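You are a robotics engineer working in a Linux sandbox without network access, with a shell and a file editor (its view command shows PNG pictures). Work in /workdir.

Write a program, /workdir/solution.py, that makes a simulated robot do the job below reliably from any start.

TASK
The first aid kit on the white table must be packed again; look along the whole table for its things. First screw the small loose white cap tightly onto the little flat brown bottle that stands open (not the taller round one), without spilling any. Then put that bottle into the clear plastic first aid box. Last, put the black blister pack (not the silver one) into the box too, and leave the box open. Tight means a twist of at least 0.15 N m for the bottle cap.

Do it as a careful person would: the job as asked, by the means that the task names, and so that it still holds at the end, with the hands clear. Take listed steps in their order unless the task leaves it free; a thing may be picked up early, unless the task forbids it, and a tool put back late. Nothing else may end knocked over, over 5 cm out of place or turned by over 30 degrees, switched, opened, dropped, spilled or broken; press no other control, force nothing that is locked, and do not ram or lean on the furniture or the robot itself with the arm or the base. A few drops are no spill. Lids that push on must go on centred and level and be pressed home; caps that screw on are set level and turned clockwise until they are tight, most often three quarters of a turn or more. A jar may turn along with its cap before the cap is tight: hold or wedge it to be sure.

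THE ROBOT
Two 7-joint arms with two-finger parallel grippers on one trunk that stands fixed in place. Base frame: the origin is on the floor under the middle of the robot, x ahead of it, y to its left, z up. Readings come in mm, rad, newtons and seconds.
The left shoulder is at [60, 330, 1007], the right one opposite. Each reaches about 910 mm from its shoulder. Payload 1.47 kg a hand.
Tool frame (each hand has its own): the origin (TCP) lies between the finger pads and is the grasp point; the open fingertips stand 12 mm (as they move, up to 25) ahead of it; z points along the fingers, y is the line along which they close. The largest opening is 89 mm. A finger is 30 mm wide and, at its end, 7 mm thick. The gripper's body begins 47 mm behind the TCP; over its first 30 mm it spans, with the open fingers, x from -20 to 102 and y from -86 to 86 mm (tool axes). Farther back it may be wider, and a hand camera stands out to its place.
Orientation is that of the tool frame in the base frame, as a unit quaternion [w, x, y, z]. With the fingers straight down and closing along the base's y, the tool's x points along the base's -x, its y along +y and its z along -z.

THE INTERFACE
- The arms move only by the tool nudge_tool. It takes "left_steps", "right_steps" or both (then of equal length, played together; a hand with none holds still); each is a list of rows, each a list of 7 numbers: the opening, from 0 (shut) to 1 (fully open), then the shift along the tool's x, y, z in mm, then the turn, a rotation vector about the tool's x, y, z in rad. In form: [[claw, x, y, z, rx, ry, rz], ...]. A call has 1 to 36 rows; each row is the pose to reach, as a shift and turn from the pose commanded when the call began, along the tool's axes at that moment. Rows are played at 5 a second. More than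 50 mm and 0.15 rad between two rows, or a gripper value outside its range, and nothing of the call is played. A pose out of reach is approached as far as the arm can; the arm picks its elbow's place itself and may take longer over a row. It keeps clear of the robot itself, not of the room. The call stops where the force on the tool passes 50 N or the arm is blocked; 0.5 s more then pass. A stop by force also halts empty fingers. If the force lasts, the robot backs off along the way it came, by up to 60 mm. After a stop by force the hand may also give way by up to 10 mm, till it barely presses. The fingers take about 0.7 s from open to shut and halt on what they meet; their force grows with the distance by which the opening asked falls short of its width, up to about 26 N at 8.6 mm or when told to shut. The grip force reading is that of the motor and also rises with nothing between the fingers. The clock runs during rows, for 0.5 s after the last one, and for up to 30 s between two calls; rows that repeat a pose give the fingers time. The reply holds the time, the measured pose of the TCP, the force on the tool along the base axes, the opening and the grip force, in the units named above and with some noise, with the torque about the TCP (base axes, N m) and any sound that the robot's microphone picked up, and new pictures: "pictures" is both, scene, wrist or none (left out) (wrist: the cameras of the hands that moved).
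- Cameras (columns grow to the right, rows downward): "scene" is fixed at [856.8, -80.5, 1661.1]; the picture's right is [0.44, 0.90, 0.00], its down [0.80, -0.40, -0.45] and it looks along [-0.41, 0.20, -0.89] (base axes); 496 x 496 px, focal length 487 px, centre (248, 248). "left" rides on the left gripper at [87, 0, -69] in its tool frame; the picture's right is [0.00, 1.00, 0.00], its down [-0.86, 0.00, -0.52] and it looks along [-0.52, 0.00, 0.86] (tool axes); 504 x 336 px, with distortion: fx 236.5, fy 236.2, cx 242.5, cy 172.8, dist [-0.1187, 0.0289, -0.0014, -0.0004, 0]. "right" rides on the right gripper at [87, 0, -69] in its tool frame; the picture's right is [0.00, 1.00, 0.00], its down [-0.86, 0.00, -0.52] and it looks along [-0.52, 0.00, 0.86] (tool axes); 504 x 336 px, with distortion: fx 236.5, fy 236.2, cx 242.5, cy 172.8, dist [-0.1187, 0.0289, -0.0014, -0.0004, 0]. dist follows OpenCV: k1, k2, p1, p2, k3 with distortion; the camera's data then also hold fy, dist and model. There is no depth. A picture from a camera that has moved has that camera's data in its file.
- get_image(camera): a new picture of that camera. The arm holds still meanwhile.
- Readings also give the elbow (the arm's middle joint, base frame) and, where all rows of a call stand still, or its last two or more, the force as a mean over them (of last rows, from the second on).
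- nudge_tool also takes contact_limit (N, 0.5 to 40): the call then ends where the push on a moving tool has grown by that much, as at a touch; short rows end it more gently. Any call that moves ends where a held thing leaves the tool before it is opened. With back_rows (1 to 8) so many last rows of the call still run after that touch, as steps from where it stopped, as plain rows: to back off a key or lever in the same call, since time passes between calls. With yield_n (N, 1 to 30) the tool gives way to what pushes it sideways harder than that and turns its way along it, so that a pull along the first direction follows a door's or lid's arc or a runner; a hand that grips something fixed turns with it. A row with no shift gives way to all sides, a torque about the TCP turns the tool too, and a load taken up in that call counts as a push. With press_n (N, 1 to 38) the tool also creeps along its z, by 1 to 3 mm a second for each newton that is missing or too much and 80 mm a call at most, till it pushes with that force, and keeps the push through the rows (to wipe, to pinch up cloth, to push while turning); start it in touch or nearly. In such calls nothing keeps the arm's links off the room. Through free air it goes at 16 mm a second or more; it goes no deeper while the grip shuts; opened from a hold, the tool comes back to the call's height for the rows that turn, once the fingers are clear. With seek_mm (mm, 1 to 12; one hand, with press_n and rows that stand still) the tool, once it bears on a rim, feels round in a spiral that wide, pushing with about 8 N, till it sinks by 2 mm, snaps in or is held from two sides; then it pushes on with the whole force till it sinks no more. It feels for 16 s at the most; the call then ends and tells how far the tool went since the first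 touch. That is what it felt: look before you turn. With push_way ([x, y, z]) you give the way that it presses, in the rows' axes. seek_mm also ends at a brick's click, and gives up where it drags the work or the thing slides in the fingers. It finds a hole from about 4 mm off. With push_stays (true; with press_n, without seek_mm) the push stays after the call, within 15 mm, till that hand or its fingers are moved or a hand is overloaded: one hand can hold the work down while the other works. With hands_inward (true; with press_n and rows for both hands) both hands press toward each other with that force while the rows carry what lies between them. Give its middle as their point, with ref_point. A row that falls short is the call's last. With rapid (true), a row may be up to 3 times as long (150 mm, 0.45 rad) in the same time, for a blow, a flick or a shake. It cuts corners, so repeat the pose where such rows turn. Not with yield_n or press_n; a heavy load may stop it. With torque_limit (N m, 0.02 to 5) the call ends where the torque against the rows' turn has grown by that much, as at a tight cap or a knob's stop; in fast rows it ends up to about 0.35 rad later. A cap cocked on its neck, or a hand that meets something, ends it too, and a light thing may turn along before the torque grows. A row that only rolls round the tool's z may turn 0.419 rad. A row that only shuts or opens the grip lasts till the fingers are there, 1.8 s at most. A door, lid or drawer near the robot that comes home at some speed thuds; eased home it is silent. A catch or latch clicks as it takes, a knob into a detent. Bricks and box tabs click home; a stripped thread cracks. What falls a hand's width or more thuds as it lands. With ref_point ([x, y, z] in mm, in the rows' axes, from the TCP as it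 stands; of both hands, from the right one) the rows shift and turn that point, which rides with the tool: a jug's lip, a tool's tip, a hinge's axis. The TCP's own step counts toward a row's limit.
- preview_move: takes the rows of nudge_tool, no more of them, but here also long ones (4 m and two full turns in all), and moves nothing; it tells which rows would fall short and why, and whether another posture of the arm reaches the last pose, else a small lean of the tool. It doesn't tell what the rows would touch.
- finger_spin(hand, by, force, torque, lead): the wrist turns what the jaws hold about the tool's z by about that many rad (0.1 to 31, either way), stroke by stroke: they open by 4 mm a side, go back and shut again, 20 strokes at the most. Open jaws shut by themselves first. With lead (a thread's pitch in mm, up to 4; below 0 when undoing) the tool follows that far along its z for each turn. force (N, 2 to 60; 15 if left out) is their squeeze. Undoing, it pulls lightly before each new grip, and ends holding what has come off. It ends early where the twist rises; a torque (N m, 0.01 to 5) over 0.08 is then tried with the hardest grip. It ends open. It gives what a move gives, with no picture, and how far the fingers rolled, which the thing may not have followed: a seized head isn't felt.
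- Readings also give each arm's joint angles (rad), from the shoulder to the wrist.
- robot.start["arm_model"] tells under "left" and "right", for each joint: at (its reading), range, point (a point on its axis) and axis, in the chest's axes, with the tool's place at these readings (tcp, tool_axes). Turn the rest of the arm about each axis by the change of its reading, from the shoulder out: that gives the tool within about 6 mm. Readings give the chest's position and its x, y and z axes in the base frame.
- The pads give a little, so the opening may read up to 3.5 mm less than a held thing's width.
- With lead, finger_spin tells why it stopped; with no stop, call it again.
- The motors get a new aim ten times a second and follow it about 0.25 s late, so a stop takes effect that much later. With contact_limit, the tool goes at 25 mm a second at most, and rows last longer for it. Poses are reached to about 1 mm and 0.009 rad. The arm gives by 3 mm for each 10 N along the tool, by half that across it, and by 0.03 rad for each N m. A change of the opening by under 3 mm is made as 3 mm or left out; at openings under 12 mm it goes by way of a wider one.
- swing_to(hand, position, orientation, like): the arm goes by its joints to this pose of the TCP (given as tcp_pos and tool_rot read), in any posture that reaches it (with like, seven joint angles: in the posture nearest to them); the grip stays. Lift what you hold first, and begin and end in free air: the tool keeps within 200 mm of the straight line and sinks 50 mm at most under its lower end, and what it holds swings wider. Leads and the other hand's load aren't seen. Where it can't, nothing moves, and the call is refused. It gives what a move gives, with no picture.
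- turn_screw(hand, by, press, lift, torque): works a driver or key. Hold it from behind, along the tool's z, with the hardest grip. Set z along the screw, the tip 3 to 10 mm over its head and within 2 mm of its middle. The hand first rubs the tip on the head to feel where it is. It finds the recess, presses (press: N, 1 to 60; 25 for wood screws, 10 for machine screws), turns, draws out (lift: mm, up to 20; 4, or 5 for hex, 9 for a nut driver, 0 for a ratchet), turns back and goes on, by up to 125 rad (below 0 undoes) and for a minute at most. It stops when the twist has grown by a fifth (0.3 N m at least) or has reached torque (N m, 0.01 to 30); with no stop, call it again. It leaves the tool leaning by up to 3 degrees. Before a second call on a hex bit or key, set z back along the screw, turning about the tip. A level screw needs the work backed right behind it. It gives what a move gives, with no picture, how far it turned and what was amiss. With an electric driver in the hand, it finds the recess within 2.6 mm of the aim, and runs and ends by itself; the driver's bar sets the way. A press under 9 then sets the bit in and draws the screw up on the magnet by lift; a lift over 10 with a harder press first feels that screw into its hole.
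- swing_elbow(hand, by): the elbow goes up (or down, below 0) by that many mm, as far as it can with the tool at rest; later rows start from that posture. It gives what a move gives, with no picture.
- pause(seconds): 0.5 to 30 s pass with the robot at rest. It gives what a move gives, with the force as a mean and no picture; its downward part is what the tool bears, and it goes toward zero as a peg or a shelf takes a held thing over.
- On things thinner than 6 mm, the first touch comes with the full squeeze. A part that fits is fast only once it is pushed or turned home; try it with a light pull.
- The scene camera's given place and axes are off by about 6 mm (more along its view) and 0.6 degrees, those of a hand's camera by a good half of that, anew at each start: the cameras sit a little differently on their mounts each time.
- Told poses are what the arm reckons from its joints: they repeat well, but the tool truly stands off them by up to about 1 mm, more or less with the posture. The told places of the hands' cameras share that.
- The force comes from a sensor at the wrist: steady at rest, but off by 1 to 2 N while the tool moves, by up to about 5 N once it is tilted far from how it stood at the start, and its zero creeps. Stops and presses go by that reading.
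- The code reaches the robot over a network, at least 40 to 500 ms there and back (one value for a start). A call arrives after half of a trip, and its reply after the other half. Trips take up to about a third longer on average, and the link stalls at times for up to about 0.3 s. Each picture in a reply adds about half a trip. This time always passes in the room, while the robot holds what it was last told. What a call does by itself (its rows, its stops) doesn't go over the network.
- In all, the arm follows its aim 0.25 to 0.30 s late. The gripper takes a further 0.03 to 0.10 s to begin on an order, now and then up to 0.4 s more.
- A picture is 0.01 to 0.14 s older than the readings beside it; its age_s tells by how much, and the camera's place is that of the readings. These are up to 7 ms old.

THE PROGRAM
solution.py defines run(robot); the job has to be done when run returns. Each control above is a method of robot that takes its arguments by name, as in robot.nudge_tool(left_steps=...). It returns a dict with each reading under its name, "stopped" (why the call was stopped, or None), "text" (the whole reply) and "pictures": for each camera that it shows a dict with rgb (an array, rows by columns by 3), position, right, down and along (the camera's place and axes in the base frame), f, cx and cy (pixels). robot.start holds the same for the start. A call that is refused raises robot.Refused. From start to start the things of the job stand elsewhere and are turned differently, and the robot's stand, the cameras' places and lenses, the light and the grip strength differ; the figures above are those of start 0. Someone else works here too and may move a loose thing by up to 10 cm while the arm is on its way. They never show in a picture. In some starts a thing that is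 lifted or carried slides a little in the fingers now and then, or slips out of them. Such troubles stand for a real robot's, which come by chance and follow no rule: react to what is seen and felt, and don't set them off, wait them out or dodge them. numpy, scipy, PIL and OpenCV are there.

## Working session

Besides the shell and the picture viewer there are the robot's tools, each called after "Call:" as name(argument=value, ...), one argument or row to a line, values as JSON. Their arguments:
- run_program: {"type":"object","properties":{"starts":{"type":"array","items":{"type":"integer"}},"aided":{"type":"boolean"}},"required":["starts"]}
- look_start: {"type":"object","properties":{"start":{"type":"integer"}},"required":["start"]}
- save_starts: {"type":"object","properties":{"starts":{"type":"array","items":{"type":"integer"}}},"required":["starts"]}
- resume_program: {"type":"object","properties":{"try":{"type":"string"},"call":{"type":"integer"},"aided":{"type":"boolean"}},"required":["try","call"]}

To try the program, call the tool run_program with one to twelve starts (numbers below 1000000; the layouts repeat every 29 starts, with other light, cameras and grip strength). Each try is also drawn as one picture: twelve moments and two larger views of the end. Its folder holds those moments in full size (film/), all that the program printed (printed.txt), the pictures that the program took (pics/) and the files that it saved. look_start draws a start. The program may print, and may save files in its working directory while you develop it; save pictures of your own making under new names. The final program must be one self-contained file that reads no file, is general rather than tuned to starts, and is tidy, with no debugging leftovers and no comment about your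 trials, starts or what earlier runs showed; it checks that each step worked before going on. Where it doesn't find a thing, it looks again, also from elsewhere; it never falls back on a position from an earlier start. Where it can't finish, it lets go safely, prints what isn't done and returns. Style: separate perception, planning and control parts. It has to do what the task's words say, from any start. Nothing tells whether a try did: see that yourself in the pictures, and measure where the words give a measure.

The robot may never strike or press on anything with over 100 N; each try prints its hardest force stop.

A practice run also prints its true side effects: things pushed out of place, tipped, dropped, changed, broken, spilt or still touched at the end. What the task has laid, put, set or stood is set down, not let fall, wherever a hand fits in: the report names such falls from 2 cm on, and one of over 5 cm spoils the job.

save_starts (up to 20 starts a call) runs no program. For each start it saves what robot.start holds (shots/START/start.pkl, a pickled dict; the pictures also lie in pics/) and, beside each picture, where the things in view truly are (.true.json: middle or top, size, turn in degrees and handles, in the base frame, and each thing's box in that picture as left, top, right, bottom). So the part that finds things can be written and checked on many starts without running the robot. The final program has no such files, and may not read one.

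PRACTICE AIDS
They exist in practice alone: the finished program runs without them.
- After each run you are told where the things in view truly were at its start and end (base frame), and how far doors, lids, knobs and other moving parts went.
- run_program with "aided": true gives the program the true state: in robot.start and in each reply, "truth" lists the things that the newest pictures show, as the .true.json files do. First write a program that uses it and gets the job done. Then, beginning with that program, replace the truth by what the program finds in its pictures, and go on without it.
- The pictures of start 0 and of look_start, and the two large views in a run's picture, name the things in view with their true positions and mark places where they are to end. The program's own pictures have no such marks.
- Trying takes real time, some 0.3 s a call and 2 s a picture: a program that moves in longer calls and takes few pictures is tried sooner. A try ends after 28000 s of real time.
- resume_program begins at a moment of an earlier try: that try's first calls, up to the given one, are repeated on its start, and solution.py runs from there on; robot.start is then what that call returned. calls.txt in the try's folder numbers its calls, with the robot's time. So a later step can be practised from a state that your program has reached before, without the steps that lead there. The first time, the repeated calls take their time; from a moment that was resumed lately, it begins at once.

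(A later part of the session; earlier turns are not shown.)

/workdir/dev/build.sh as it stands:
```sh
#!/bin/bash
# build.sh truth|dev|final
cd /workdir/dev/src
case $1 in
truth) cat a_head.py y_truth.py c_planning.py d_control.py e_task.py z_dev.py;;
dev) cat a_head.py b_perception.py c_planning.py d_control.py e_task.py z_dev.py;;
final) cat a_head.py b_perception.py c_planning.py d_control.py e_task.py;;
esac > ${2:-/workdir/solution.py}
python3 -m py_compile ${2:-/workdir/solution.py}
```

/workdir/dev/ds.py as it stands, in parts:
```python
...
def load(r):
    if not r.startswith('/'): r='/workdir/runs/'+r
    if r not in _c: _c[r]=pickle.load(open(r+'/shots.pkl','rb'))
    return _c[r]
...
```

Call:
run_program(
  starts=[200,201,202,203,204,205,206,207,208,209],
)

```text
start 200: the program ran to its end; ended at 512 s after 280 calls; force stops 0; side effects: none; picture: runs/036_start200/film.png
truly, at the start (base frame, mm): antiseptic bottle middle [516.0, 197.0, 773.0], turned -176.0 degrees; first aid box middle [686.0, 211.0, 770.0], turned 1.0 degrees; blister pack middle [497.0, 378.0, 732.0], turned 52.0 degrees; bottle cap middle [560.0, -110.0, 737.0], turned 0.0 degrees; surgical tape roll middle [639.0, 130.0, 757.0], turned 90.0 degrees; crepe bandage middle [730.0, 48.0, 750.0]; gauze bandage middle [644.0, 217.0, 751.0]; first aid lid middle [686.0, 210.0, 736.0], turned -179.0 degrees; blister pack middle [645.0, -310.0, 732.0], turned 14.0 degrees; contents list middle [535.0, -345.0, 731.0], its own corners [[488.0, -422.0, 730.0], [593.0, -415.0, 730.0], [582.0, -268.0, 730.0], [478.0, -275.0, 731.0]], 100% lying open
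truly, at the end (base frame, mm): antiseptic bottle middle [725.0, 138.0, 779.0], turned -180.0 degrees; first aid box middle [686.0, 211.0, 770.0], turned 1.0 degrees; blister pack middle [708.0, 209.0, 738.0], turned 90.0 degrees; contents list middle [535.0, -345.0, 731.0], its own corners [[488.0, -422.0, 730.0], [593.0, -415.0, 730.0], [582.0, -268.0, 730.0], [478.0, -275.0, 731.0]], 100% lying open; rubber stamp middle [500.0, -525.0, 769.0], turned 80.0 degrees; blister pack middle [645.0, -310.0, 732.0], turned 14.0 degrees; gauze bandage middle [644.0, 217.0, 751.0]; cotton wool roll middle [687.0, 288.0, 753.0]; hand gel pump bottle middle [510.0, -615.0, 818.0], turned 100.0 degrees; inspection card middle [605.0, -485.0, 730.0], its own corners [[552.0, -528.0, 730.0], [662.0, -522.0, 730.0], [658.0, -442.0, 730.0], [548.0, -448.0, 730.0]], 100% lying open; surgical tape roll middle [639.0, 130.0, 757.0], turned 90.0 degrees; first aid lid middle [686.0, 210.0, 736.0], turned -179.0 degrees; bottle cap middle [725.0, 138.0, 819.0], turned 80.0 degrees
truly, parts that move: tweezer arm turns from 0 (shut) to 2 (open) degrees: -0 at the start, -0 to -0 on the way, -0 at the end; Monday lid turns from 0 (shut) to 125 (open) degrees: -0 at the start, -0 to -0 on the way, -0 at the end; Tuesday lid turns from 0 (shut) to 125 (open) degrees: -0 at the start, -0 to -0 on the way, -0 at the end; Wednesday lid turns from 0 (shut) to 125 (open) degrees: -0 at the start, -0 to -0 on the way, -0 at the end; Thursday lid turns from 0 (shut) to 125 (open) degrees: -0 at the start, -0 to -0 on the way, -0 at the end; Friday lid turns from 0 (shut) to 125 (open) degrees: -0 at the start, -0 to -0 on the way, -0 at the end; Saturday lid turns from 0 (shut) to 125 (open) degrees: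 -0 at the start, -0 to -0 on the way, -0 at the end; Sunday lid turns from 0 (shut) to 125 (open) degrees: -0 at the start, -0 to -0 on the way, -0 at the end
The cap is tight: 0.23 N m after 353 degrees.
Attempt 1: the flat brown bottle slipped out of the fingers.
Attempt 2: the bottle had to be moved within reach.
Attempt 1: the black blister pack slipped out of the fingers.
The kit is packed.

start 201: the program ran to its end; ended at 298 s after 161 calls; force stops 0; side effects: none; picture: runs/036_start201/film.png
truly, at the start (base frame, mm): antiseptic bottle middle [556.0, 139.0, 773.0], turned -21.0 degrees; first aid box middle [736.0, 211.0, 770.0], turned 1.0 degrees; blister pack middle [582.0, 300.0, 732.0], turned 178.0 degrees; gauze bandage middle [694.0, 217.0, 751.0]; surgical tape roll middle [689.0, 130.0, 757.0], turned 90.0 degrees; bottle cap middle [610.0, -110.0, 737.0], turned 0.0 degrees; cotton wool roll middle [737.0, 288.0, 753.0]
truly, at the end (base frame, mm): antiseptic bottle middle [776.0, 136.0, 779.0], turned 1.0 degrees; first aid box middle [736.0, 211.0, 770.0], turned 1.0 degrees; blister pack middle [759.0, 209.0, 738.0], turned -179.0 degrees; contents list middle [585.0, -345.0, 731.0], its own corners [[538.0, -422.0, 730.0], [643.0, -415.0, 730.0], [632.0, -268.0, 730.0], [528.0, -275.0, 731.0]], 100% lying open; rubber stamp middle [550.0, -525.0, 769.0], turned 80.0 degrees; hand gel pump bottle middle [560.0, -615.0, 818.0], turned 100.0 degrees; gauze bandage middle [694.0, 217.0, 751.0]; cotton wool roll middle [737.0, 288.0, 753.0]; surgical tape roll middle [689.0, 130.0, 757.0], turned 90.0 degrees; first aid lid middle [735.0, 211.0, 736.0], turned -179.0 degrees; bottle cap middle [776.0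, 136.0, 819.0], turned 67.0 degrees
truly, parts that move: tweezer arm turns from 0 (shut) to 2 (open) degrees: -0 at the start, -0 to -0 on the way, -0 at the end; Monday lid turns from 0 (shut) to 125 (open) degrees: -0 at the start, -0 to -0 on the way, -0 at the end; Thursday lid turns from 0 (shut) to 125 (open) degrees: -0 at the start, -0 to -0 on the way, -0 at the end; Friday lid turns from 0 (shut) to 125 (open) degrees: -0 at the start, -0 to -0 on the way, -0 at the end; Saturday lid turns from 0 (shut) to 125 (open) degrees: -0 at the start, -0 to -0 on the way, -0 at the end; Sunday lid turns from 0 (shut) to 125 (open) degrees: -0 at the start, -0 to -0 on the way, -0 at the end; Tuesday lid turns from 0 (shut) to 125 (open) degrees: -0 at the start, -0 to -0 on the way, -0 at the end; Wednesday lid turns from 0 (shut) to 125 (open) degrees: -0 at the start, -0 to -0 on the way, -0 at the end
The cap is tight: 0.25 N m after 352 degrees.
The kit is packed.

start 202: the program ran to its end; ended at 370 s after 174 calls; force stops 0; side effects: none; picture: runs/036_start202/film.png
truly, at the start (base frame, mm): antiseptic bottle middle [582.0, -232.0, 773.0], turned -155.0 degrees; first aid box middle [686.0, 211.0, 770.0], turned 1.0 degrees; blister pack middle [603.0, 391.0, 732.0], turned -141.0 degrees; bottle cap middle [560.0, -110.0, 737.0], turned 0.0 degrees; surgical tape roll middle [639.0, 130.0, 757.0], turned 90.0 degrees; gauze bandage middle [644.0, 217.0, 751.0]; contents list middle [535.0, -345.0, 731.0], its own corners [[488.0, -422.0, 730.0], [593.0, -415.0, 730.0], [582.0, -268.0, 730.0], [478.0, -275.0, 731.0]], 100% lying open; blister pack middle [645.0, -310.0, 732.0], turned 14.0 degrees; cotton wool roll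 middle [687.0, 288.0, 753.0]; first aid lid middle [686.0, 210.0, 736.0], turned -179.0 degrees; Monday lid middle [722.0, -322.0, 754.0], turned to -0.0 degrees (shut 0.0, open 125.0)
truly, at the end (base frame, mm): antiseptic bottle middle [725.0, 135.0, 779.0], turned -180.0 degrees; first aid box middle [686.0, 211.0, 770.0], turned 1.0 degrees; blister pack middle [705.0, 211.0, 738.0], turned 180.0 degrees; contents list middle [535.0, -345.0, 731.0], its own corners [[488.0, -422.0, 730.0], [593.0, -415.0, 730.0], [582.0, -268.0, 730.0], [478.0, -275.0, 731.0]], 100% lying open; hand gel pump bottle pump middle [512.0, -625.0, 928.0], slid to -0.0 (shut 0.0, open 13.0); rubber stamp middle [500.0, -525.0, 769.0], turned 80.0 degrees; lid middle [605.0, -590.0, 859.0], turned 80.0 degrees; blister pack middle [645.0, -310.0, 732.0], turned 14.0 degrees; gauze bandage middle [644.0, 217.0, 751.0]; tweezer arm middle [657.0, -391.0, 735.0], turned to -0.0 degrees (shut 0.0, open 2.0); cotton wool roll middle [687.0, 288.0, 753.0]; hand gel pump bottle middle [510.0, -615.0, 818.0], turned 100.0 degrees; inspection card middle [605.0, -485.0, 730.0], its own corners [[552.0, -528.0, 730.0], [662.0, -522.0, 730.0], [658.0, -442.0, 730.0], [548.0, -448.0, 730.0]], 100% lying open; tweezers middle [650.0, -390.0, 732.0], turned 84.0 degrees; surgical tape roll middle [639.0, 130.0, 757.0], turned 90.0 degrees; Monday lid middle [722.0, -322.0, 754.0], turned to -0.0 degrees (shut 0.0, open 125.0)
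truly, parts that move: Monday lid turns from 0 (shut) to 125 (open) degrees: -0 at the start, -0 to -0 on the way, -0 at the end; hand gel pump bottle pump slides from 0 (shut) to 13 (open) mm: -0 at the start, -0 to -0 on the way, -0 at the end; tweezer arm turns from 0 (shut) to 2 (open) degrees: -0 at the start, -0 to -0 on the way, -0 at the end; Tuesday lid turns from 0 (shut) to 125 (open) degrees: -0 at the start, -0 to -0 on the way, -0 at the end; Wednesday lid turns from 0 (shut) to 125 (open) degrees: -0 at the start, -0 to -0 on the way, -0 at the end; Thursday lid turns from 0 (shut) to 125 (open) degrees: -0 at the start, -0 to -0 on the way, -0 at the end; Friday lid turns from 0 (shut) to 125 (open) degrees: -0 at the start, -0 to -0 on the way, -0 at the end; Saturday lid turns from 0 (shut) to 125 (open) degrees: -0 at the start, -0 to -0 on the way, -0 at the end
The cap is tight: 0.26 N m after 353 degrees.
The kit is packed.

start 203: the program ran to its end; ended at 305 s after 165 calls; force stops 0; side effects: none; picture: runs/036_start203/film.png
truly, at the start (base frame, mm): antiseptic bottle middle [640.0, -48.0, 773.0], turned -103.0 degrees; first aid box middle [736.0, 211.0, 770.0], turned 1.0 degrees; blister pack middle [592.0, 322.0, 732.0], turned -7.0 degrees; bottle cap middle [610.0, -110.0, 737.0], turned 0.0 degrees; surgical tape roll middle [689.0, 130.0, 757.0], turned 90.0 degrees; contents list middle [585.0, -345.0, 731.0], its own corners [[538.0, -422.0, 730.0], [643.0, -415.0, 730.0], [632.0, -268.0, 730.0], [528.0, -275.0, 731.0]], 100% lying open; gauze bandage middle [694.0, 217.0, 751.0]; blister pack middle [695.0, -310.0, 732.0], turned 14.0 degrees; first aid lid middle [736.0, 210.0, 736.0],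 turned -179.0 degrees; cotton wool roll middle [737.0, 288.0, 753.0]
truly, at the end (base frame, mm): antiseptic bottle middle [775.0, 137.0, 779.0], turned 1.0 degrees; first aid box middle [736.0, 211.0, 770.0], turned 1.0 degrees; blister pack middle [760.0, 212.0, 738.0], turned 1.0 degrees; contents list middle [585.0, -345.0, 731.0], its own corners [[538.0, -422.0, 730.0], [643.0, -415.0, 730.0], [632.0, -268.0, 730.0], [528.0, -275.0, 731.0]], 100% lying open; rubber stamp middle [550.0, -525.0, 769.0], turned 80.0 degrees; hand gel pump bottle middle [560.0, -615.0, 818.0], turned 100.0 degrees; gauze bandage middle [694.0, 217.0, 751.0]; blister pack middle [695.0, -310.0, 732.0], turned 14.0 degrees; cotton wool roll middle [737.0, 288.0, 753.0]; surgical tape roll middle [689.0, 130.0, 757.0], turned 90.0 degrees; Monday lid middle [772.0, -322.0, 754.0], turned to -0.0 degrees (shut 0.0, open 125.0); first aid lid middle [736.0, 210.0, 736.0], turned -179.0 degrees; bottle cap middle [775.0, 137.0, 819.0], turned 78.0 degrees
truly, parts that move: tweezer arm turns from 0 (shut) to 2 (open) degrees: -0 at the start, -0 to -0 on the way, -0 at the end; Monday lid turns from 0 (shut) to 125 (open) degrees: -0 at the start, -0 to -0 on the way, -0 at the end; Tuesday lid turns from 0 (shut) to 125 (open) degrees: -0 at the start, -0 to -0 on the way, -0 at the end; Wednesday lid turns from 0 (shut) to 125 (open) degrees: -0 at the start, -0 to -0 on the way, -0 at the end; Thursday lid turns from 0 (shut) to 125 (open) degrees: -0 at the start, -0 to -0 on the way, -0 at the end; Friday lid turns from 0 (shut) to 125 (open) degrees: -0 at the start, -0 to -0 on the way, -0 at the end; Saturday lid turns from 0 (shut) to 125 (open) degrees: -0 at the start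, -0 to -0 on the way, -0 at the end; Sunday lid turns from 0 (shut) to 125 (open) degrees: -0 at the start, -0 to -0 on the way, -0 at the end
The cap is tight: 0.27 N m after 353 degrees.
The kit is packed.

start 204: the program ran to its end; ended at 318 s after 161 calls; force stops 0; side effects: none; picture: runs/036_start204/film.png
truly, at the start (base frame, mm): antiseptic bottle middle [540.0, -3.0, 773.0], turned 58.0 degrees; first aid box middle [686.0, 261.0, 770.0], turned 1.0 degrees; blister pack middle [533.0, 423.0, 732.0], turned -47.0 degrees; bottle cap middle [560.0, -60.0, 737.0], turned 0.0 degrees; surgical tape roll middle [639.0, 180.0, 757.0], turned 90.0 degrees; gauze bandage middle [644.0, 267.0, 751.0]; contents list middle [535.0, -295.0, 731.0], its own corners [[488.0, -372.0, 730.0], [593.0, -365.0, 730.0], [582.0, -218.0, 730.0], [478.0, -225.0, 731.0]], 100% lying open; blister pack middle [645.0, -260.0, 732.0], turned 14.0 degrees; first aid lid middle [686.0, 260.0, 736.0], turned -179.0 degrees; cotton wool roll middle [687.0, 338.0, 753.0]; Monday lid middle [722.0, -272.0, 754.0], turned to -0.0 degrees (shut 0.0, open 125.0); crepe bandage middle [730.0, 98.0, 750.0]
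truly, at the end (base frame, mm): antiseptic bottle middle [725.0, 187.0, 779.0], turned -179.0 degrees; first aid box middle [686.0, 261.0, 770.0], turned 1.0 degrees; blister pack middle [708.0, 259.0, 738.0], turned -88.0 degrees; contents list middle [535.0, -295.0, 731.0], its own corners [[488.0, -372.0, 730.0], [593.0, -365.0, 730.0], [582.0, -218.0, 730.0], [478.0, -225.0, 731.0]], 100% lying open; rubber stamp middle [500.0, -475.0, 769.0], turned 80.0 degrees; hand gel pump bottle middle [510.0, -565.0, 818.0], turned 100.0 degrees; gauze bandage middle [644.0, 267.0, 751.0]; inspection card middle [605.0, -435.0, 730.0], its own corners [[552.0, -478.0, 730.0], [662.0, -472.0, 730.0], [658.0, -392.0, 730.0], [548.0, -398.0, 730.0]], 100% lying open; surgical tape roll middle [639.0, 180.0, 757.0], turned 90.0 degrees; blister pack middle [645.0, -260.0, 732.0], turned 14.0 degrees; tweezer arm middle [657.0, -341.0, 735.0], turned to -0.0 degrees (shut 0.0, open 2.0); tweezers middle [650.0, -340.0, 732.0], turned 84.0 degrees; cotton wool roll middle [687.0, 338.0, 753.0]; bottle cap middle [725.0, 187.0, 819.0], turned 63.0 degrees; first aid lid middle [686.0, 260.0, 736.0], turned -179.0 degrees; Monday lid middle [722.0, -272.0, 754.0], turned to -0.0 degrees (shut 0.0, open 125.0)
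truly, parts that move: Monday lid turns from 0 (shut) to 125 (open) degrees: -0 at the start, -0 to -0 on the way, -0 at the end; tweezer arm turns from 0 (shut) to 2 (open) degrees: -0 at the start, -0 to -0 on the way, -0 at the end; Tuesday lid turns from 0 (shut) to 125 (open) degrees: -0 at the start, -0 to -0 on the way, -0 at the end; Wednesday lid turns from 0 (shut) to 125 (open) degrees: -0 at the start, -0 to -0 on the way, -0 at the end; Thursday lid turns from 0 (shut) to 125 (open) degrees: -0 at the start, -0 to -0 on the way, -0 at the end; Friday lid turns from 0 (shut) to 125 (open) degrees: -0 at the start, -0 to -0 on the way, -0 at the end; Saturday lid turns from 0 (shut) to 125 (open) degrees: -0 at the start, -0 to -0 on the way, -0 at the end; Sunday lid turns from 0 (shut) to 125 (open) degrees: -0 at the start, -0 to -0 on the way, -0 at the end
The cap is tight: 0.26 N m after 353 degrees.
The kit is packed.

start 205: the program ran to its end; ended at 301 s after 175 calls; force stops 0; side effects: none; picture: runs/036_start205/film.png
truly, at the start (base frame, mm): antiseptic bottle middle [536.0, 169.0, 773.0], turned -73.0 degrees; first aid box middle [736.0, 211.0, 770.0], turned 1.0 degrees; blister pack middle [716.0, 421.0, 732.0], turned 146.0 degrees; bottle cap middle [610.0, -110.0, 737.0], turned 0.0 degrees; cotton wool roll middle [737.0, 288.0, 753.0]; gauze bandage middle [694.0, 217.0, 751.0]; surgical tape roll middle [689.0, 130.0, 757.0], turned 90.0 degrees
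truly, at the end (base frame, mm): antiseptic bottle middle [537.0, 170.0, 773.0], turned -70.0 degrees; first aid box middle [736.0, 211.0, 770.0], turned 1.0 degrees; blister pack middle [716.0, 421.0, 732.0], turned 146.0 degrees; contents list middle [585.0, -345.0, 731.0], its own corners [[538.0, -422.0, 730.0], [643.0, -415.0, 730.0], [632.0, -268.0, 730.0], [528.0, -275.0, 731.0]], 100% lying open; rubber stamp middle [550.0, -525.0, 769.0], turned 80.0 degrees; hand gel pump bottle middle [560.0, -615.0, 818.0], turned 100.0 degrees; blister pack middle [695.0, -310.0, 732.0], turned 14.0 degrees; gauze bandage middle [694.0, 217.0, 751.0]; cotton wool roll middle [737.0, 288.0, 753.0]; bottle cap middle [511.0, -33.0, 737.0], turned -2.0 degrees; surgical tape roll middle [689.0, 130.0, 757.0], turned 90.0 degrees; first aid lid middle [736.0, 210.0, 736.0], turned -179.0 degrees
truly, parts that move: tweezer arm turns from 0 (shut) to 2 (open) degrees: -0 at the start, -0 to -0 on the way, -0 at the end; Monday lid turns from 0 (shut) to 125 (open) degrees: -0 at the start, -0 to -0 on the way, -0 at the end; Tuesday lid turns from 0 (shut) to 125 (open) degrees: -0 at the start, -0 to -0 on the way, -0 at the end; Wednesday lid turns from 0 (shut) to 125 (open) degrees: -0 at the start, -0 to -0 on the way, -0 at the end; Thursday lid turns from 0 (shut) to 125 (open) degrees: -0 at the start, -0 to -0 on the way, -0 at the end; Friday lid turns from 0 (shut) to 125 (open) degrees: -0 at the start, -0 to -0 on the way, -0 at the end; Saturday lid turns from 0 (shut) to 125 (open) degrees: -0 at the start, -0 to -0 on the way, -0 at the end; hand gel pump bottle pump slides from 0 (shut) to 13 (open) mm: -0 at the start, -0 to -0 on the way, -0 at the end
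Attempt 1: the white cap slipped out of the fingers.
Attempt 2: the white cap is not where it was.
Attempt 3: the white cap could not be found.
Attempt 4: the white cap could not be found.
Attempt 5: the white cap could not be found.
Not done: screw the cap onto the bottle; put the bottle into the box; put the black blister pack into the box.

start 206: the program ran to its end; ended at 351 s after 164 calls; force stops 0; side effects: none; picture: runs/036_start206/film.png
truly, at the start (base frame, mm): antiseptic bottle middle [552.0, -126.0, 773.0], turned -121.0 degrees; first aid box middle [736.0, 211.0, 770.0], turned 1.0 degrees; blister pack middle [590.0, 397.0, 732.0], turned 82.0 degrees
truly, at the end (base frame, mm): antiseptic bottle middle [775.0, 138.0, 779.0], turned 1.0 degrees; first aid box middle [736.0, 211.0, 770.0], turned 1.0 degrees; blister pack middle [760.0, 214.0, 738.0], turned 91.0 degrees; contents list middle [585.0, -345.0, 731.0], its own corners [[538.0, -422.0, 730.0], [643.0, -415.0, 730.0], [632.0, -268.0, 730.0], [528.0, -275.0, 731.0]], 100% lying open; rubber stamp middle [550.0, -525.0, 769.0], turned 80.0 degrees; hand gel pump bottle middle [560.0, -615.0, 818.0], turned 100.0 degrees; blister pack middle [695.0, -310.0, 732.0], turned 14.0 degrees; gauze bandage middle [695.0, 216.0, 751.0]; cotton wool roll middle [737.0, 287.0, 753.0]; surgical tape roll middle [689.0, 130.0, 757.0], turned 90.0 degrees; first aid lid middle [736.0, 210.0, 736.0], turned -179.0 degrees; bottle cap middle [775.0, 138.0, 819.0], turned 62.0 degrees
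truly, parts that move: hand gel pump bottle pump slides from 0 (shut) to 13 (open) mm: -0 at the start, -0 to -0 on the way, -0 at the end; tweezer arm turns from 0 (shut) to 2 (open) degrees: -0 at the start, -0 to -0 on the way, -0 at the end; Monday lid turns from 0 (shut) to 125 (open) degrees: -0 at the start, -0 to -0 on the way, -0 at the end; Tuesday lid turns from 0 (shut) to 125 (open) degrees: -0 at the start, -0 to -0 on the way, -0 at the end; Wednesday lid turns from 0 (shut) to 125 (open) degrees: -0 at the start, -0 to -0 on the way, -0 at the end; Thursday lid turns from 0 (shut) to 125 (open) degrees: -0 at the start, -0 to -0 on the way, -0 at the end; Friday lid turns from 0 (shut) to 125 (open) degrees: -0 at the start, -0 to -0 on the way, -0 at the end; Saturday lid turns from 0 (shut) to 125 (open) degrees: -0 at the start, -0 to -0 on the way, -0 at the end
The cap is tight: 0.26 N m after 355 degrees.
The kit is packed.

start 207: the program ran to its end; ended at 324 s after 182 calls; force stops 0; side effects: none; picture: runs/036_start207/film.png
truly, at the start (base frame, mm): antiseptic bottle middle [746.0, -43.0, 773.0], turned -75.0 degrees; first aid box middle [636.0, 211.0, 770.0], turned 1.0 degrees; blister pack middle [456.0, 392.0, 732.0], turned 88.0 degrees; gauze bandage middle [594.0, 217.0, 751.0]; surgical tape roll middle [589.0, 130.0, 757.0], turned 90.0 degrees; cotton wool roll middle [637.0, 288.0, 753.0]; bottle cap middle [510.0, -110.0, 737.0], turned 0.0 degrees; first aid lid middle [636.0, 210.0, 736.0], turned -179.0 degrees
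truly, at the end (base frame, mm): antiseptic bottle middle [676.0, 137.0, 779.0], turned 1.0 degrees; first aid box middle [636.0, 211.0, 770.0], turned 1.0 degrees; blister pack middle [660.0, 212.0, 738.0], turned 91.0 degrees; contents list middle [485.0, -345.0, 731.0], its own corners [[438.0, -422.0, 730.0], [543.0, -415.0, 730.0], [532.0, -268.0, 730.0], [428.0, -275.0, 731.0]], 100% lying open; blister pack middle [595.0, -310.0, 732.0], turned 14.0 degrees; gauze bandage middle [594.0, 217.0, 751.0]; rubber stamp middle [450.0, -525.0, 769.0], turned 80.0 degrees; cotton wool roll middle [637.0, 287.0, 753.0]; tweezer arm middle [607.0, -391.0, 735.0], turned to -0.0 degrees (shut 0.0, open 2.0); tweezers middle [600.0, -390.0, 732.0], turned 84.0 degrees; inspection card middle [555.0, -485.0, 730.0], its own corners [[502.0, -528.0, 730.0], [612.0, -522.0, 730.0], [608.0, -442.0, 730.0], [498.0, -448.0, 730.0]], 100% lying open; Monday lid middle [672.0, -322.0, 754.0], turned to -0.0 degrees (shut 0.0, open 125.0); surgical tape roll middle [589.0, 130.0, 757.0], turned 90.0 degrees; bottle cap middle [676.0, 137.0, 819.0], turned 78.0 degrees; hand gel pump bottle middle [460.0, -615.0, 818.0], turned 100.0 degrees; first aid lid middle [636.0, 210.0, 736.0], turned -179.0 degrees
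truly, parts that move: tweezer arm turns from 0 (shut) to 2 (open) degrees: -0 at the start, -0 to -0 on the way, -0 at the end; Monday lid turns from 0 (shut) to 125 (open) degrees: -0 at the start, -0 to -0 on the way, -0 at the end; Tuesday lid turns from 0 (shut) to 125 (open) degrees: -0 at the start, -0 to -0 on the way, -0 at the end; Wednesday lid turns from 0 (shut) to 125 (open) degrees: -0 at the start, -0 to -0 on the way, -0 at the end; Thursday lid turns from 0 (shut) to 125 (open) degrees: -0 at the start, -0 to -0 on the way, -0 at the end; Friday lid turns from 0 (shut) to 125 (open) degrees: -0 at the start, -0 to -0 on the way, -0 at the end; Saturday lid turns from 0 (shut) to 125 (open) degrees: -0 at the start, -0 to -0 on the way, -0 at the end; Sunday lid turns from 0 (shut) to 125 (open) degrees: -0 at the start, -0 to -0 on the way, -0 at the end
The cap is tight: 0.28 N m after 354 degrees.
The kit is packed.

start 208: the program ran to its end; ended at 318 s after 164 calls; force stops 0; side effects: none; picture: runs/036_start208/film.png
truly, at the start (base frame, mm): antiseptic bottle middle [531.0, 176.0, 773.0], turned 154.0 degrees; first aid box middle [686.0, 211.0, 770.0], turned 1.0 degrees; blister pack middle [525.0, 262.0, 732.0], turned -150.0 degrees; bottle cap middle [560.0, -110.0, 737.0], turned 0.0 degrees; surgical tape roll middle [639.0, 130.0, 757.0], turned 90.0 degrees
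truly, at the end (base frame, mm): antiseptic bottle middle [726.0, 137.0, 779.0], turned -179.0 degrees; first aid box middle [686.0, 211.0, 770.0], turned 1.0 degrees; blister pack middle [709.0, 210.0, 738.0], turned -177.0 degrees; contents list middle [535.0, -345.0, 731.0], its own corners [[488.0, -422.0, 730.0], [593.0, -415.0, 730.0], [582.0, -268.0, 730.0], [478.0, -275.0, 731.0]], 100% lying open; rubber stamp middle [500.0, -525.0, 769.0], turned 80.0 degrees; gauze bandage middle [644.0, 217.0, 751.0]; blister pack middle [645.0, -310.0, 732.0], turned 14.0 degrees; cotton wool roll middle [687.0, 288.0, 753.0]; hand gel pump bottle middle [510.0, -615.0, 818.0], turned 100.0 degrees; inspection card middle [605.0, -485.0, 730.0], its own corners [[552.0, -528.0, 730.0], [662.0, -522.0, 730.0], [658.0, -442.0, 730.0], [548.0, -448.0, 730.0]], 100% lying open; surgical tape roll middle [639.0, 130.0, 757.0], turned 90.0 degrees; first aid lid middle [686.0, 210.0, 736.0], turned -179.0 degrees; bottle cap middle [726.0, 137.0, 819.0], turned 81.0 degrees
truly, parts that move: tweezer arm turns from 0 (shut) to 2 (open) degrees: -0 at the start, -0 to -0 on the way, -0 at the end; Monday lid turns from 0 (shut) to 125 (open) degrees: -0 at the start, -0 to -0 on the way, -0 at the end; Tuesday lid turns from 0 (shut) to 125 (open) degrees: -0 at the start, -0 to -0 on the way, -0 at the end; Wednesday lid turns from 0 (shut) to 125 (open) degrees: -0 at the start, -0 to -0 on the way, -0 at the end; Thursday lid turns from 0 (shut) to 125 (open) degrees: -0 at the start, -0 to -0 on the way, -0 at the end; Friday lid turns from 0 (shut) to 125 (open) degrees: -0 at the start, -0 to -0 on the way, -0 at the end; Saturday lid turns from 0 (shut) to 125 (open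) degrees: -0 at the start, -0 to -0 on the way, -0 at the end; Sunday lid turns from 0 (shut) to 125 (open) degrees: -0 at the start, -0 to -0 on the way, -0 at the end
The cap is tight: 0.23 N m after 351 degrees.
The kit is packed.

start 209: the program ran to its end; ended at 309 s after 163 calls; force stops 0; side effects: none; picture: runs/036_start209/film.png
truly, at the start (base frame, mm): antiseptic bottle middle [679.0, -9.0, 773.0], turned 52.0 degrees; first aid box middle [736.0, 211.0, 770.0], turned 1.0 degrees; blister pack middle [591.0, 240.0, 732.0], turned 69.0 degrees; gauze bandage middle [694.0, 217.0, 751.0]; surgical tape roll middle [689.0, 130.0, 757.0], turned 90.0 degrees; bottle cap middle [610.0, -110.0, 737.0], turned 0.0 degrees
truly, at the end (base frame, mm): antiseptic bottle middle [775.0, 138.0, 779.0], turned -179.0 degrees; first aid box middle [736.0, 211.0, 770.0], turned 1.0 degrees; blister pack middle [759.0, 213.0, 738.0], turned 89.0 degrees; contents list middle [585.0, -345.0, 731.0], its own corners [[538.0, -422.0, 730.0], [643.0, -415.0, 730.0], [632.0, -268.0, 730.0], [528.0, -275.0, 731.0]], 100% lying open; rubber stamp middle [550.0, -525.0, 769.0], turned 80.0 degrees; hand gel pump bottle middle [560.0, -615.0, 818.0], turned 100.0 degrees; gauze bandage middle [694.0, 217.0, 751.0]; blister pack middle [695.0, -310.0, 732.0], turned 14.0 degrees; inspection card middle [655.0, -485.0, 730.0], its own corners [[602.0, -528.0, 730.0], [712.0, -522.0, 730.0], [708.0, -442.0, 730.0], [598.0, -448.0, 730.0]], 100% lying open; tweezer arm middle [707.0, -391.0, 735.0], turned to -0.0 degrees (shut 0.0, open 2.0); cotton wool roll middle [737.0, 288.0, 753.0]; tweezers middle [700.0, -390.0, 732.0], turned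 84.0 degrees; surgical tape roll middle [689.0, 130.0, 757.0], turned 90.0 degrees; first aid lid middle [736.0, 210.0, 736.0], turned -179.0 degrees; Monday lid middle [772.0, -322.0, 754.0], turned to -0.0 degrees (shut 0.0, open 125.0); bottle cap middle [775.0, 138.0, 819.0], turned 81.0 degrees
truly, parts that move: hand gel pump bottle pump slides from 0 (shut) to 13 (open) mm: -0 at the start, -0 to -0 on the way, -0 at the end; tweezer arm turns from 0 (shut) to 2 (open) degrees: -0 at the start, -0 to -0 on the way, -0 at the end; Monday lid turns from 0 (shut) to 125 (open) degrees: -0 at the start, -0 to -0 on the way, -0 at the end; Tuesday lid turns from 0 (shut) to 125 (open) degrees: -0 at the start, -0 to -0 on the way, -0 at the end; Wednesday lid turns from 0 (shut) to 125 (open) degrees: -0 at the start, -0 to -0 on the way, -0 at the end; Thursday lid turns from 0 (shut) to 125 (open) degrees: -0 at the start, -0 to -0 on the way, -0 at the end; Friday lid turns from 0 (shut) to 125 (open) degrees: -0 at the start, -0 to -0 on the way, -0 at the end; Saturday lid turns from 0 (shut) to 125 (open) degrees: -0 at the start, -0 to -0 on the way, -0 at the end
The cap is tight: 0.24 N m after 351 degrees.
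The kit is packed.
```

View /workdir/runs/036_start205/film.png

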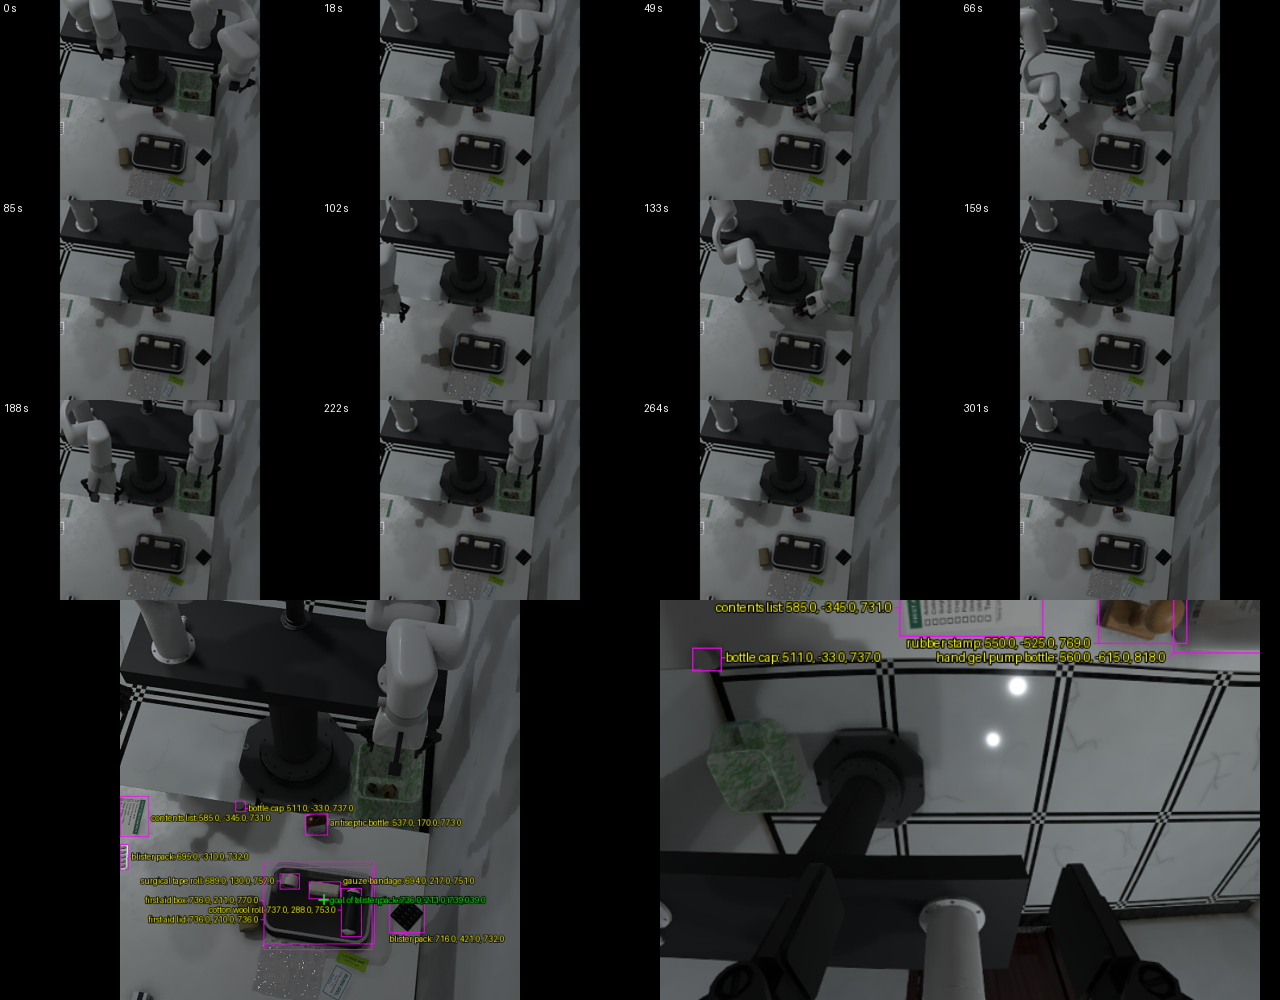

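```bash
cd /workdir/runs/036_start205; cut -c1-170 calls.txt | sed -n 18,75p; ls pics | head -40 | tr '\n' ' '; ls film
```

```text
18 40.2 s nudge_tool
19 40.5 s get_image
20 43.6 s nudge_tool
21 43.9 s get_image
22 48.9 s nudge_tool
23 50.5 s nudge_tool
24 52.2 s nudge_tool
25 54.3 s swing_to
26 56.7 s nudge_tool
27 57.0 s get_image
28 59.5 s nudge_tool
29 59.8 s get_image
30 62.5 s nudge_tool
31 64.1 s nudge_tool
32 65.8 s nudge_tool
33 68.3 s nudge_tool
34 69.8 s nudge_tool
35 71.5 s nudge_tool
36 73.1 s nudge_tool
37 76.1 s swing_to
38 78.0 s nudge_tool
39 79.5 s nudge_tool
40 81.2 s nudge_tool
41 82.4 s nudge_tool
42 84.8 s swing_to
43 87.5 s swing_to
44 90.0 s nudge_tool
45 90.2 s get_image
46 92.1 s swing_to
47 92.4 s get_image
48 95.0 s swing_to
49 95.2 s get_image
50 97.2 s swing_to
51 99.2 s swing_to
52 101.7 s nudge_tool
53 101.9 s get_image
54 104.0 s swing_to
55 104.3 s get_image
56 105.9 s swing_to
57 106.2 s get_image
58 108.3 s swing_to
59 116.1 s swing_to
60 117.3 s nudge_tool
61 117.6 s get_image
62 120.6 s nudge_tool
63 120.9 s get_image
64 125.8 s nudge_tool
65 127.5 s nudge_tool
66 129.2 s nudge_tool
67 131.5 s swing_to
68 133.1 s nudge_tool
69 133.4 s get_image
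70 135.3 s nudge_tool
71 135.6 s get_image
72 138.2 s swing_to
73 140.1 s nudge_tool
74 141.7 s nudge_tool
75 143.3 s nudge_tool
000_left.json 000_left.png 000_right.json 000_right.png 000_scene.json 000_scene.png 005_left.json 005_left.png 008_left.json 008_left.png 010_left.json 010_left.png 014_right.json 014_right.png 017_right.json 017_right.png 019_right.json 019_right.png 024_left.json 024_left.png 026_left.json 026_left.png 034_right.json 034_right.png 037_right.json 037_right.png 058_left.json 058_left.png 060_left.json 060_left.png 062_left.json 062_left.png 068_right.json 068_right.png 070_right.json 070_right.png 072_right.json 072_right.png 078_left.json 078_left.png 00_0s.png
01_18s.png
02_49s.png
03_66s.png
04_85s.png
05_102s.png
06_133s.png
07_159s.png
08_188s.png
09_222s.png
10_264s.png
11_301s.png
```

```bash
cd /workdir/dev; cp /workdir/solution.py final_v5.py; ./build.sh dev; cat lg.sh
```

```text
#!/bin/bash
# lg.sh run from to
sed 's/ q\[[^]]*\]//; s/cap_bottle\///; s/the force on the tool changed by as much as was asked.*/TOUCH/; s/[a-z ]*hand): //' /workdir/runs/$1*/log.txt | awk -v a=${2:-0} -v b=${3:-9999} '{ if ($1+0>0) n=$1+0; if (n>=a && n<=b) print }' | cut -c1-${4:-200}
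```

Call:
run_program(
  starts=[205,200],
  aided=true,
)

```text
start 205: the program ran to its end; ended at 391 s after 201 calls; force stops 0; side effects: none; picture: runs/037_start205/film.png
truly, at the start (base frame, mm): antiseptic bottle middle [536.0, 169.0, 773.0], turned -73.0 degrees; first aid box middle [736.0, 211.0, 770.0], turned 1.0 degrees; blister pack middle [716.0, 421.0, 732.0], turned 146.0 degrees; bottle cap middle [610.0, -110.0, 737.0], turned 0.0 degrees; cotton wool roll middle [737.0, 288.0, 753.0]; gauze bandage middle [694.0, 217.0, 751.0]; surgical tape roll middle [689.0, 130.0, 757.0], turned 90.0 degrees
truly, at the end (base frame, mm): antiseptic bottle middle [773.0, 137.0, 779.0], turned 1.0 degrees; first aid box middle [736.0, 211.0, 770.0], turned 1.0 degrees; blister pack middle [716.0, 421.0, 732.0], turned 146.0 degrees; contents list middle [585.0, -345.0, 731.0], its own corners [[538.0, -422.0, 730.0], [643.0, -415.0, 730.0], [632.0, -268.0, 730.0], [528.0, -275.0, 731.0]], 100% lying open; rubber stamp middle [550.0, -525.0, 769.0], turned 80.0 degrees; hand gel pump bottle middle [560.0, -615.0, 818.0], turned 100.0 degrees; blister pack middle [695.0, -310.0, 732.0], turned 14.0 degrees; gauze bandage middle [694.0, 217.0, 751.0]; cotton wool roll middle [737.0, 288.0, 753.0]; surgical tape roll middle [689.0, 130.0, 757.0], turned 90.0 degrees; first aid lid middle [736.0, 211.0, 736.0], turned -179.0 degrees; bottle cap middle [773.0, 137.0, 819.0], turned 78.0 degrees
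truly, parts that move: tweezer arm turns from 0 (shut) to 2 (open) degrees: -0 at the start, -0 to -0 on the way, -0 at the end; Monday lid turns from 0 (shut) to 125 (open) degrees: -0 at the start, -0 to -0 on the way, -0 at the end; Tuesday lid turns from 0 (shut) to 125 (open) degrees: -0 at the start, -0 to -0 on the way, -0 at the end; Wednesday lid turns from 0 (shut) to 125 (open) degrees: -0 at the start, -0 to -0 on the way, -0 at the end; Thursday lid turns from 0 (shut) to 125 (open) degrees: -0 at the start, -0 to -0 on the way, -0 at the end; Friday lid turns from 0 (shut) to 125 (open) degrees: -0 at the start, -0 to -0 on the way, -0 at the end; Saturday lid turns from 0 (shut) to 125 (open) degrees: -0 at the start, -0 to -0 on the way, -0 at the end
The cap is tight: 0.25 N m after 359 degrees.
Attempt 1: the left hand did not get through: out of reach.
Attempt 2: the left hand did not get through: out of reach.
Attempt 3: the left hand did not get through: out of reach.
Attempt 4: the left hand did not get through: out of reach.
Attempt 5: the left hand did not get through: out of reach.
Not done: put the black blister pack into the box.

start 200: the program ran to its end; ended at 306 s after 161 calls; force stops 0; side effects: none; picture: runs/037_start200/film.png
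truly, at the start (base frame, mm): antiseptic bottle middle [516.0, 197.0, 773.0], turned -176.0 degrees; first aid box middle [686.0, 211.0, 770.0], turned 1.0 degrees; blister pack middle [497.0, 378.0, 732.0], turned 52.0 degrees; bottle cap middle [560.0, -110.0, 737.0], turned 0.0 degrees; surgical tape roll middle [639.0, 130.0, 757.0], turned 90.0 degrees; crepe bandage middle [730.0, 48.0, 750.0]; gauze bandage middle [644.0, 217.0, 751.0]; first aid lid middle [686.0, 210.0, 736.0], turned -179.0 degrees; blister pack middle [645.0, -310.0, 732.0], turned 14.0 degrees; contents list middle [535.0, -345.0, 731.0], its own corners [[488.0, -422.0, 730.0], [593.0, -415.0, 730.0], [582.0, -268.0, 730.0], [478.0, -275.0, 731.0]], 100% lying open
truly, at the end (base frame, mm): antiseptic bottle middle [725.0, 138.0, 779.0], turned -180.0 degrees; first aid box middle [686.0, 211.0, 770.0], turned 1.0 degrees; blister pack middle [705.0, 212.0, 738.0], turned 90.0 degrees; contents list middle [535.0, -345.0, 731.0], its own corners [[488.0, -422.0, 730.0], [593.0, -415.0, 730.0], [582.0, -268.0, 730.0], [478.0, -275.0, 731.0]], 100% lying open; rubber stamp middle [500.0, -525.0, 769.0], turned 80.0 degrees; blister pack middle [645.0, -310.0, 732.0], turned 14.0 degrees; gauze bandage middle [644.0, 217.0, 751.0]; cotton wool roll middle [687.0, 288.0, 753.0]; hand gel pump bottle middle [510.0, -615.0, 818.0], turned 100.0 degrees; inspection card middle [605.0, -485.0, 730.0], its own corners [[552.0, -528.0, 730.0], [662.0, -522.0, 730.0], [658.0, -442.0, 730.0], [548.0, -448.0, 730.0]], 100% lying open; surgical tape roll middle [639.0, 130.0, 757.0], turned 90.0 degrees; bottle cap middle [725.0, 138.0, 819.0], turned 75.0 degrees; first aid lid middle [686.0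, 210.0, 736.0], turned -179.0 degrees
truly, parts that move: tweezer arm turns from 0 (shut) to 2 (open) degrees: -0 at the start, -0 to -0 on the way, -0 at the end; Monday lid turns from 0 (shut) to 125 (open) degrees: -0 at the start, -0 to -0 on the way, -0 at the end; Tuesday lid turns from 0 (shut) to 125 (open) degrees: -0 at the start, -0 to -0 on the way, -0 at the end; Wednesday lid turns from 0 (shut) to 125 (open) degrees: -0 at the start, -0 to -0 on the way, -0 at the end; Thursday lid turns from 0 (shut) to 125 (open) degrees: -0 at the start, -0 to -0 on the way, -0 at the end; Friday lid turns from 0 (shut) to 125 (open) degrees: -0 at the start, -0 to -0 on the way, -0 at the end; Saturday lid turns from 0 (shut) to 125 (open) degrees: -0 at the start, -0 to -0 on the way, -0 at the end; Sunday lid turns from 0 (shut) to 125 (open) degrees: -0 at the start, -0 to -0 on the way, -0 at the end
The cap is tight: 0.26 N m after 354 degrees.
The kit is packed.
```

```bash
cd /workdir; grep -n "PRINT\|edge " runs/037_start205/log.txt | head -12; grep -n "stow_pack" runs/037_start205/log.txt | head -22 | sed 's/persist\///' | cut -c1-250; grep -h "# locate pack" runs/037_start205/log.txt | head
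```

```text
22:    # edge [206.8, 155.7, 0.0]
72:    # PRINT The cap is tight: 0.25 N m after 359 degrees.
123:    # PRINT Attempt 1: the left hand did not get through: out of reach.
150:    # PRINT Attempt 2: the left hand did not get through: out of reach.
176:    # PRINT Attempt 3: the left hand did not get through: out of reach.
202:    # PRINT Attempt 4: the left hand did not get through: out of reach.
228:    # PRINT Attempt 5: the left hand did not get through: out of reach.
233:    # PRINT Not done: put the black blister pack into the box.
119:101 219.4 l stow_pack/feel_edge/travel/swing [214.2,-82.9,979.9] y-0 t0 F[0.1,0.2,0.1] Tz0.01 w88.8/0.0 q[1.1,-0.1,0.1,2.1,0.0,1.1,1.2] e308  
120:102 221.3 l stow_pack/feel_edge/travel/move [176.4,15.4,880.1] y0 t-0 F[0.4,-0.3,0.0] Tz0.0 w24.1/0.1 q[1.2,-0.3,0.0,2.6,0.0,0.8,1.2] e372  
121:103 223.8 l stow_pack/feel_edge/move [177.4,16.5,767.6] y0 t0 F[0.1,-0.2,-0.1] Tz0.0 w24.1/0.1 q[1.1,0.0,0.1,2.7,-0.0,0.4,1.2] e279  
122:104 225.1 l stow_pack/feel_edge/move [177.5,17.6,766.6] y0 t0 F[0.1,0.0,0.1] Tz0.0 w24.1/0.1 q[1.1,0.0,0.1,2.7,-0.0,0.4,1.2] e279  
146:125 261.3 l stow_pack/feel_edge/travel/swing [215.1,-81.8,979.7] y-0 t0 F[0.2,-0.2,-0.2] Tz-0.01 w88.4/0.1 q[1.1,-0.1,0.1,2.1,0.0,1.1,1.2] e309  
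147:126 263.9 l stow_pack/feel_edge/travel/move [176.6,17.1,880.5] y-0 t-0 F[0.1,-0.4,-0.1] Tz0.0 w23.7/0.0 q[1.2,-0.3,0.0,2.6,0.0,0.8,1.2] e372  
148:127 265.6 l stow_pack/feel_edge/move [177.0,16.3,769.1] y0 t0 F[0.1,-0.3,0.1] Tz0.0 w23.7/0.1 q[1.1,0.0,0.1,2.7,0.0,0.4,1.2] e281  
149:128 266.9 l stow_pack/feel_edge/move [177.0,16.3,769.2] y0 t0 F[-0.1,-0.3,0.0] Tz0.0 w23.7/0.0 q[1.1,-0.0,0.1,2.7,0.0,0.4,1.2] e281  
172:148 300.7 l stow_pack/feel_edge/travel/swing [215.0,-81.4,979.7] y0 t0 F[0.3,-0.2,0.0] Tz-0.01 w88.8/0.2 q[1.1,-0.1,0.1,2.1,0.0,1.1,1.2] e309  
173:149 303.4 l stow_pack/feel_edge/travel/move [176.6,15.7,880.0] y0 t0 F[0.2,-0.4,-0.1] Tz-0.01 w24.1/0.0 q[1.2,-0.3,0.0,2.6,0.0,0.8,1.2] e372  
174:150 305.1 l stow_pack/feel_edge/move [177.6,17.2,768.0] y-0 t-0 F[0.5,-0.1,0.2] Tz0.0 w24.1/0.1 q[1.1,0.0,0.1,2.7,-0.0,0.4,1.2] e280  
175:151 306.3 l stow_pack/feel_edge/move [177.6,17.3,768.1] y-0 t-0 F[0.4,0.2,0.0] Tz0.0 w24.1/0.1 q[1.1,0.0,0.1,2.7,-0.0,0.4,1.2] e280  
198:171 338.1 l stow_pack/feel_edge/travel/swing [214.9,-81.5,979.7] y-0 t0 F[0.4,-0.4,-0.1] Tz-0.01 w88.8/0.1 q[1.2,-0.1,0.1,2.1,0.0,1.1,1.2] e309  
199:172 340.8 l stow_pack/feel_edge/travel/move [176.1,15.6,880.3] y-0 t0 F[0.7,-0.5,0.0] Tz-0.02 w24.1/0.2 q[1.1,-0.3,0.1,2.6,0.0,0.8,1.2] e371  
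200:173 342.4 l stow_pack/feel_edge/move [177.0,17.4,768.8] y0 t0 F[0.4,-0.4,0.1] Tz-0.01 w24.1/0.1 q[1.1,0.0,0.1,2.7,-0.0,0.4,1.2] e281  
201:174 343.5 l stow_pack/feel_edge/move [176.9,17.4,768.7] y0 t0 F[0.4,-0.3,0.0] Tz0.0 w24.1/0.2 q[1.1,0.0,0.1,2.7,-0.0,0.4,1.2] e281  
224:194 377.1 l stow_pack/feel_edge/travel/swing [215.1,-81.8,980.0] y0 t0 F[0.2,-0.8,-0.1] Tz-0.01 w88.4/0.2 q[1.2,-0.1,0.1,2.1,0.0,1.1,1.2] e309  
225:195 379.8 l stow_pack/feel_edge/travel/move [176.9,15.9,879.9] y-0 t0 F[-0.1,-0.5,0.2] Tz-0.01 w24.4/0.1 q[1.1,-0.3,0.1,2.6,0.0,0.8,1.2] e371  
226:196 381.4 l stow_pack/feel_edge/move [175.9,16.8,768.9] y0 t-0 F[0.3,-0.5,0.3] Tz-0.01 w24.4/0.0 q[1.1,0.0,0.1,2.7,0.0,0.4,1.2] e281  
227:197 382.7 l stow_pack/feel_edge/move [176.0,16.8,769.1] y0 t-0 F[0.4,-0.6,0.2] Tz-0.01 w24.4/0.1 q[1.1,-0.0,0.1,2.7,0.0,0.4,1.2] e281  
    # locate pack  [717.0, 420.8, 146.1] ERR [1.0, -0.2, 0.1] 1.6s
    # locate pack  [716.5, 422.0, 146.3] ERR [0.5, 1.0, 0.3] 1.4s
    # locate pack  [716.7, 421.8, 146.1] ERR [0.7, 0.8, 0.1] 1.4s
    # locate pack  [716.8, 421.9, 146.1] ERR [0.8, 0.9, 0.1] 1.6s
    # locate pack  [716.8, 421.7, 146.1] ERR [0.8, 0.7, 0.1] 1.6s
```

```bash
cd /workdir/dev; cat ds.py; cat > p/t28.py <<'E'
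import sys,pickle,cv2,numpy as np
d=pickle.load(open('/workdir/runs/037_start205/shots.pkl','rb'))
im=[np.clip(s['pic']['rgb']*1.8,0,255).astype('uint8') for s in d['shots'][:6]]
cv2.imwrite('/workdir/v/a.png',np.vstack([np.hstack(im[:3]),np.hstack(im[3:])])[...,::-1])
E
python3 p/t28.py; ls /workdir/runs/036_start205/pics/005*; cat /workdir/runs/036_start205/pics/005_left.json | head -c 700
```

```text
import pickle,glob,numpy as np,cv2,os,re
def runs(pat='0[2-9]*'):
    return [r for r in sorted(glob.glob(f'/workdir/runs/{pat}_start*')) if os.path.exists(r+'/shots.pkl')]
_c={}
def load(r):
    if not r.startswith('/'): r='/workdir/runs/'+r
    if r not in _c: _c[r]=pickle.load(open(r+'/shots.pkl','rb'))
    return _c[r]
def sheet(imgs,path='/workdir/v/a.png',cols=3,gain=1.,labels=None):
    h=max(i.shape[0] for i in imgs); w=max(i.shape[1] for i in imgs); out=np.zeros((h*-(-len(imgs)//cols),w*cols,3),'uint8')
    for k,i in enumerate(imgs):
        if i.ndim==2: i=np.dstack([i]*3)
        i=np.clip(i*gain,0,255).astype('uint8').copy()
        if labels: cv2.putText(i,str(labels[k]),(3,12),0,.42,(255,255,0),1)
        out[k//cols*h:k//cols*h+i.shape[0],k%cols*w:k%cols*w+i.shape[1]]=i
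    cv2.imwrite(path,out[...,::-1])
/workdir/runs/036_start205/pics/005_left.json
/workdir/runs/036_start205/pics/005_left.png
{"position": [749.2, 200.4, 1099.7], "right": [0.0012, -1.0, -0.0001], "down": [-0.9943, -0.0012, 0.1062], "along": [-0.1061, 0.0, -0.9943], "f": 236.5, "cx": 242.5, "cy": 172.8, "fy": 236.2, "dist": [-0.1187, 0.0289, -0.0014, -0.0004, 0], "model": "radial", "age_s": 0.05}
```

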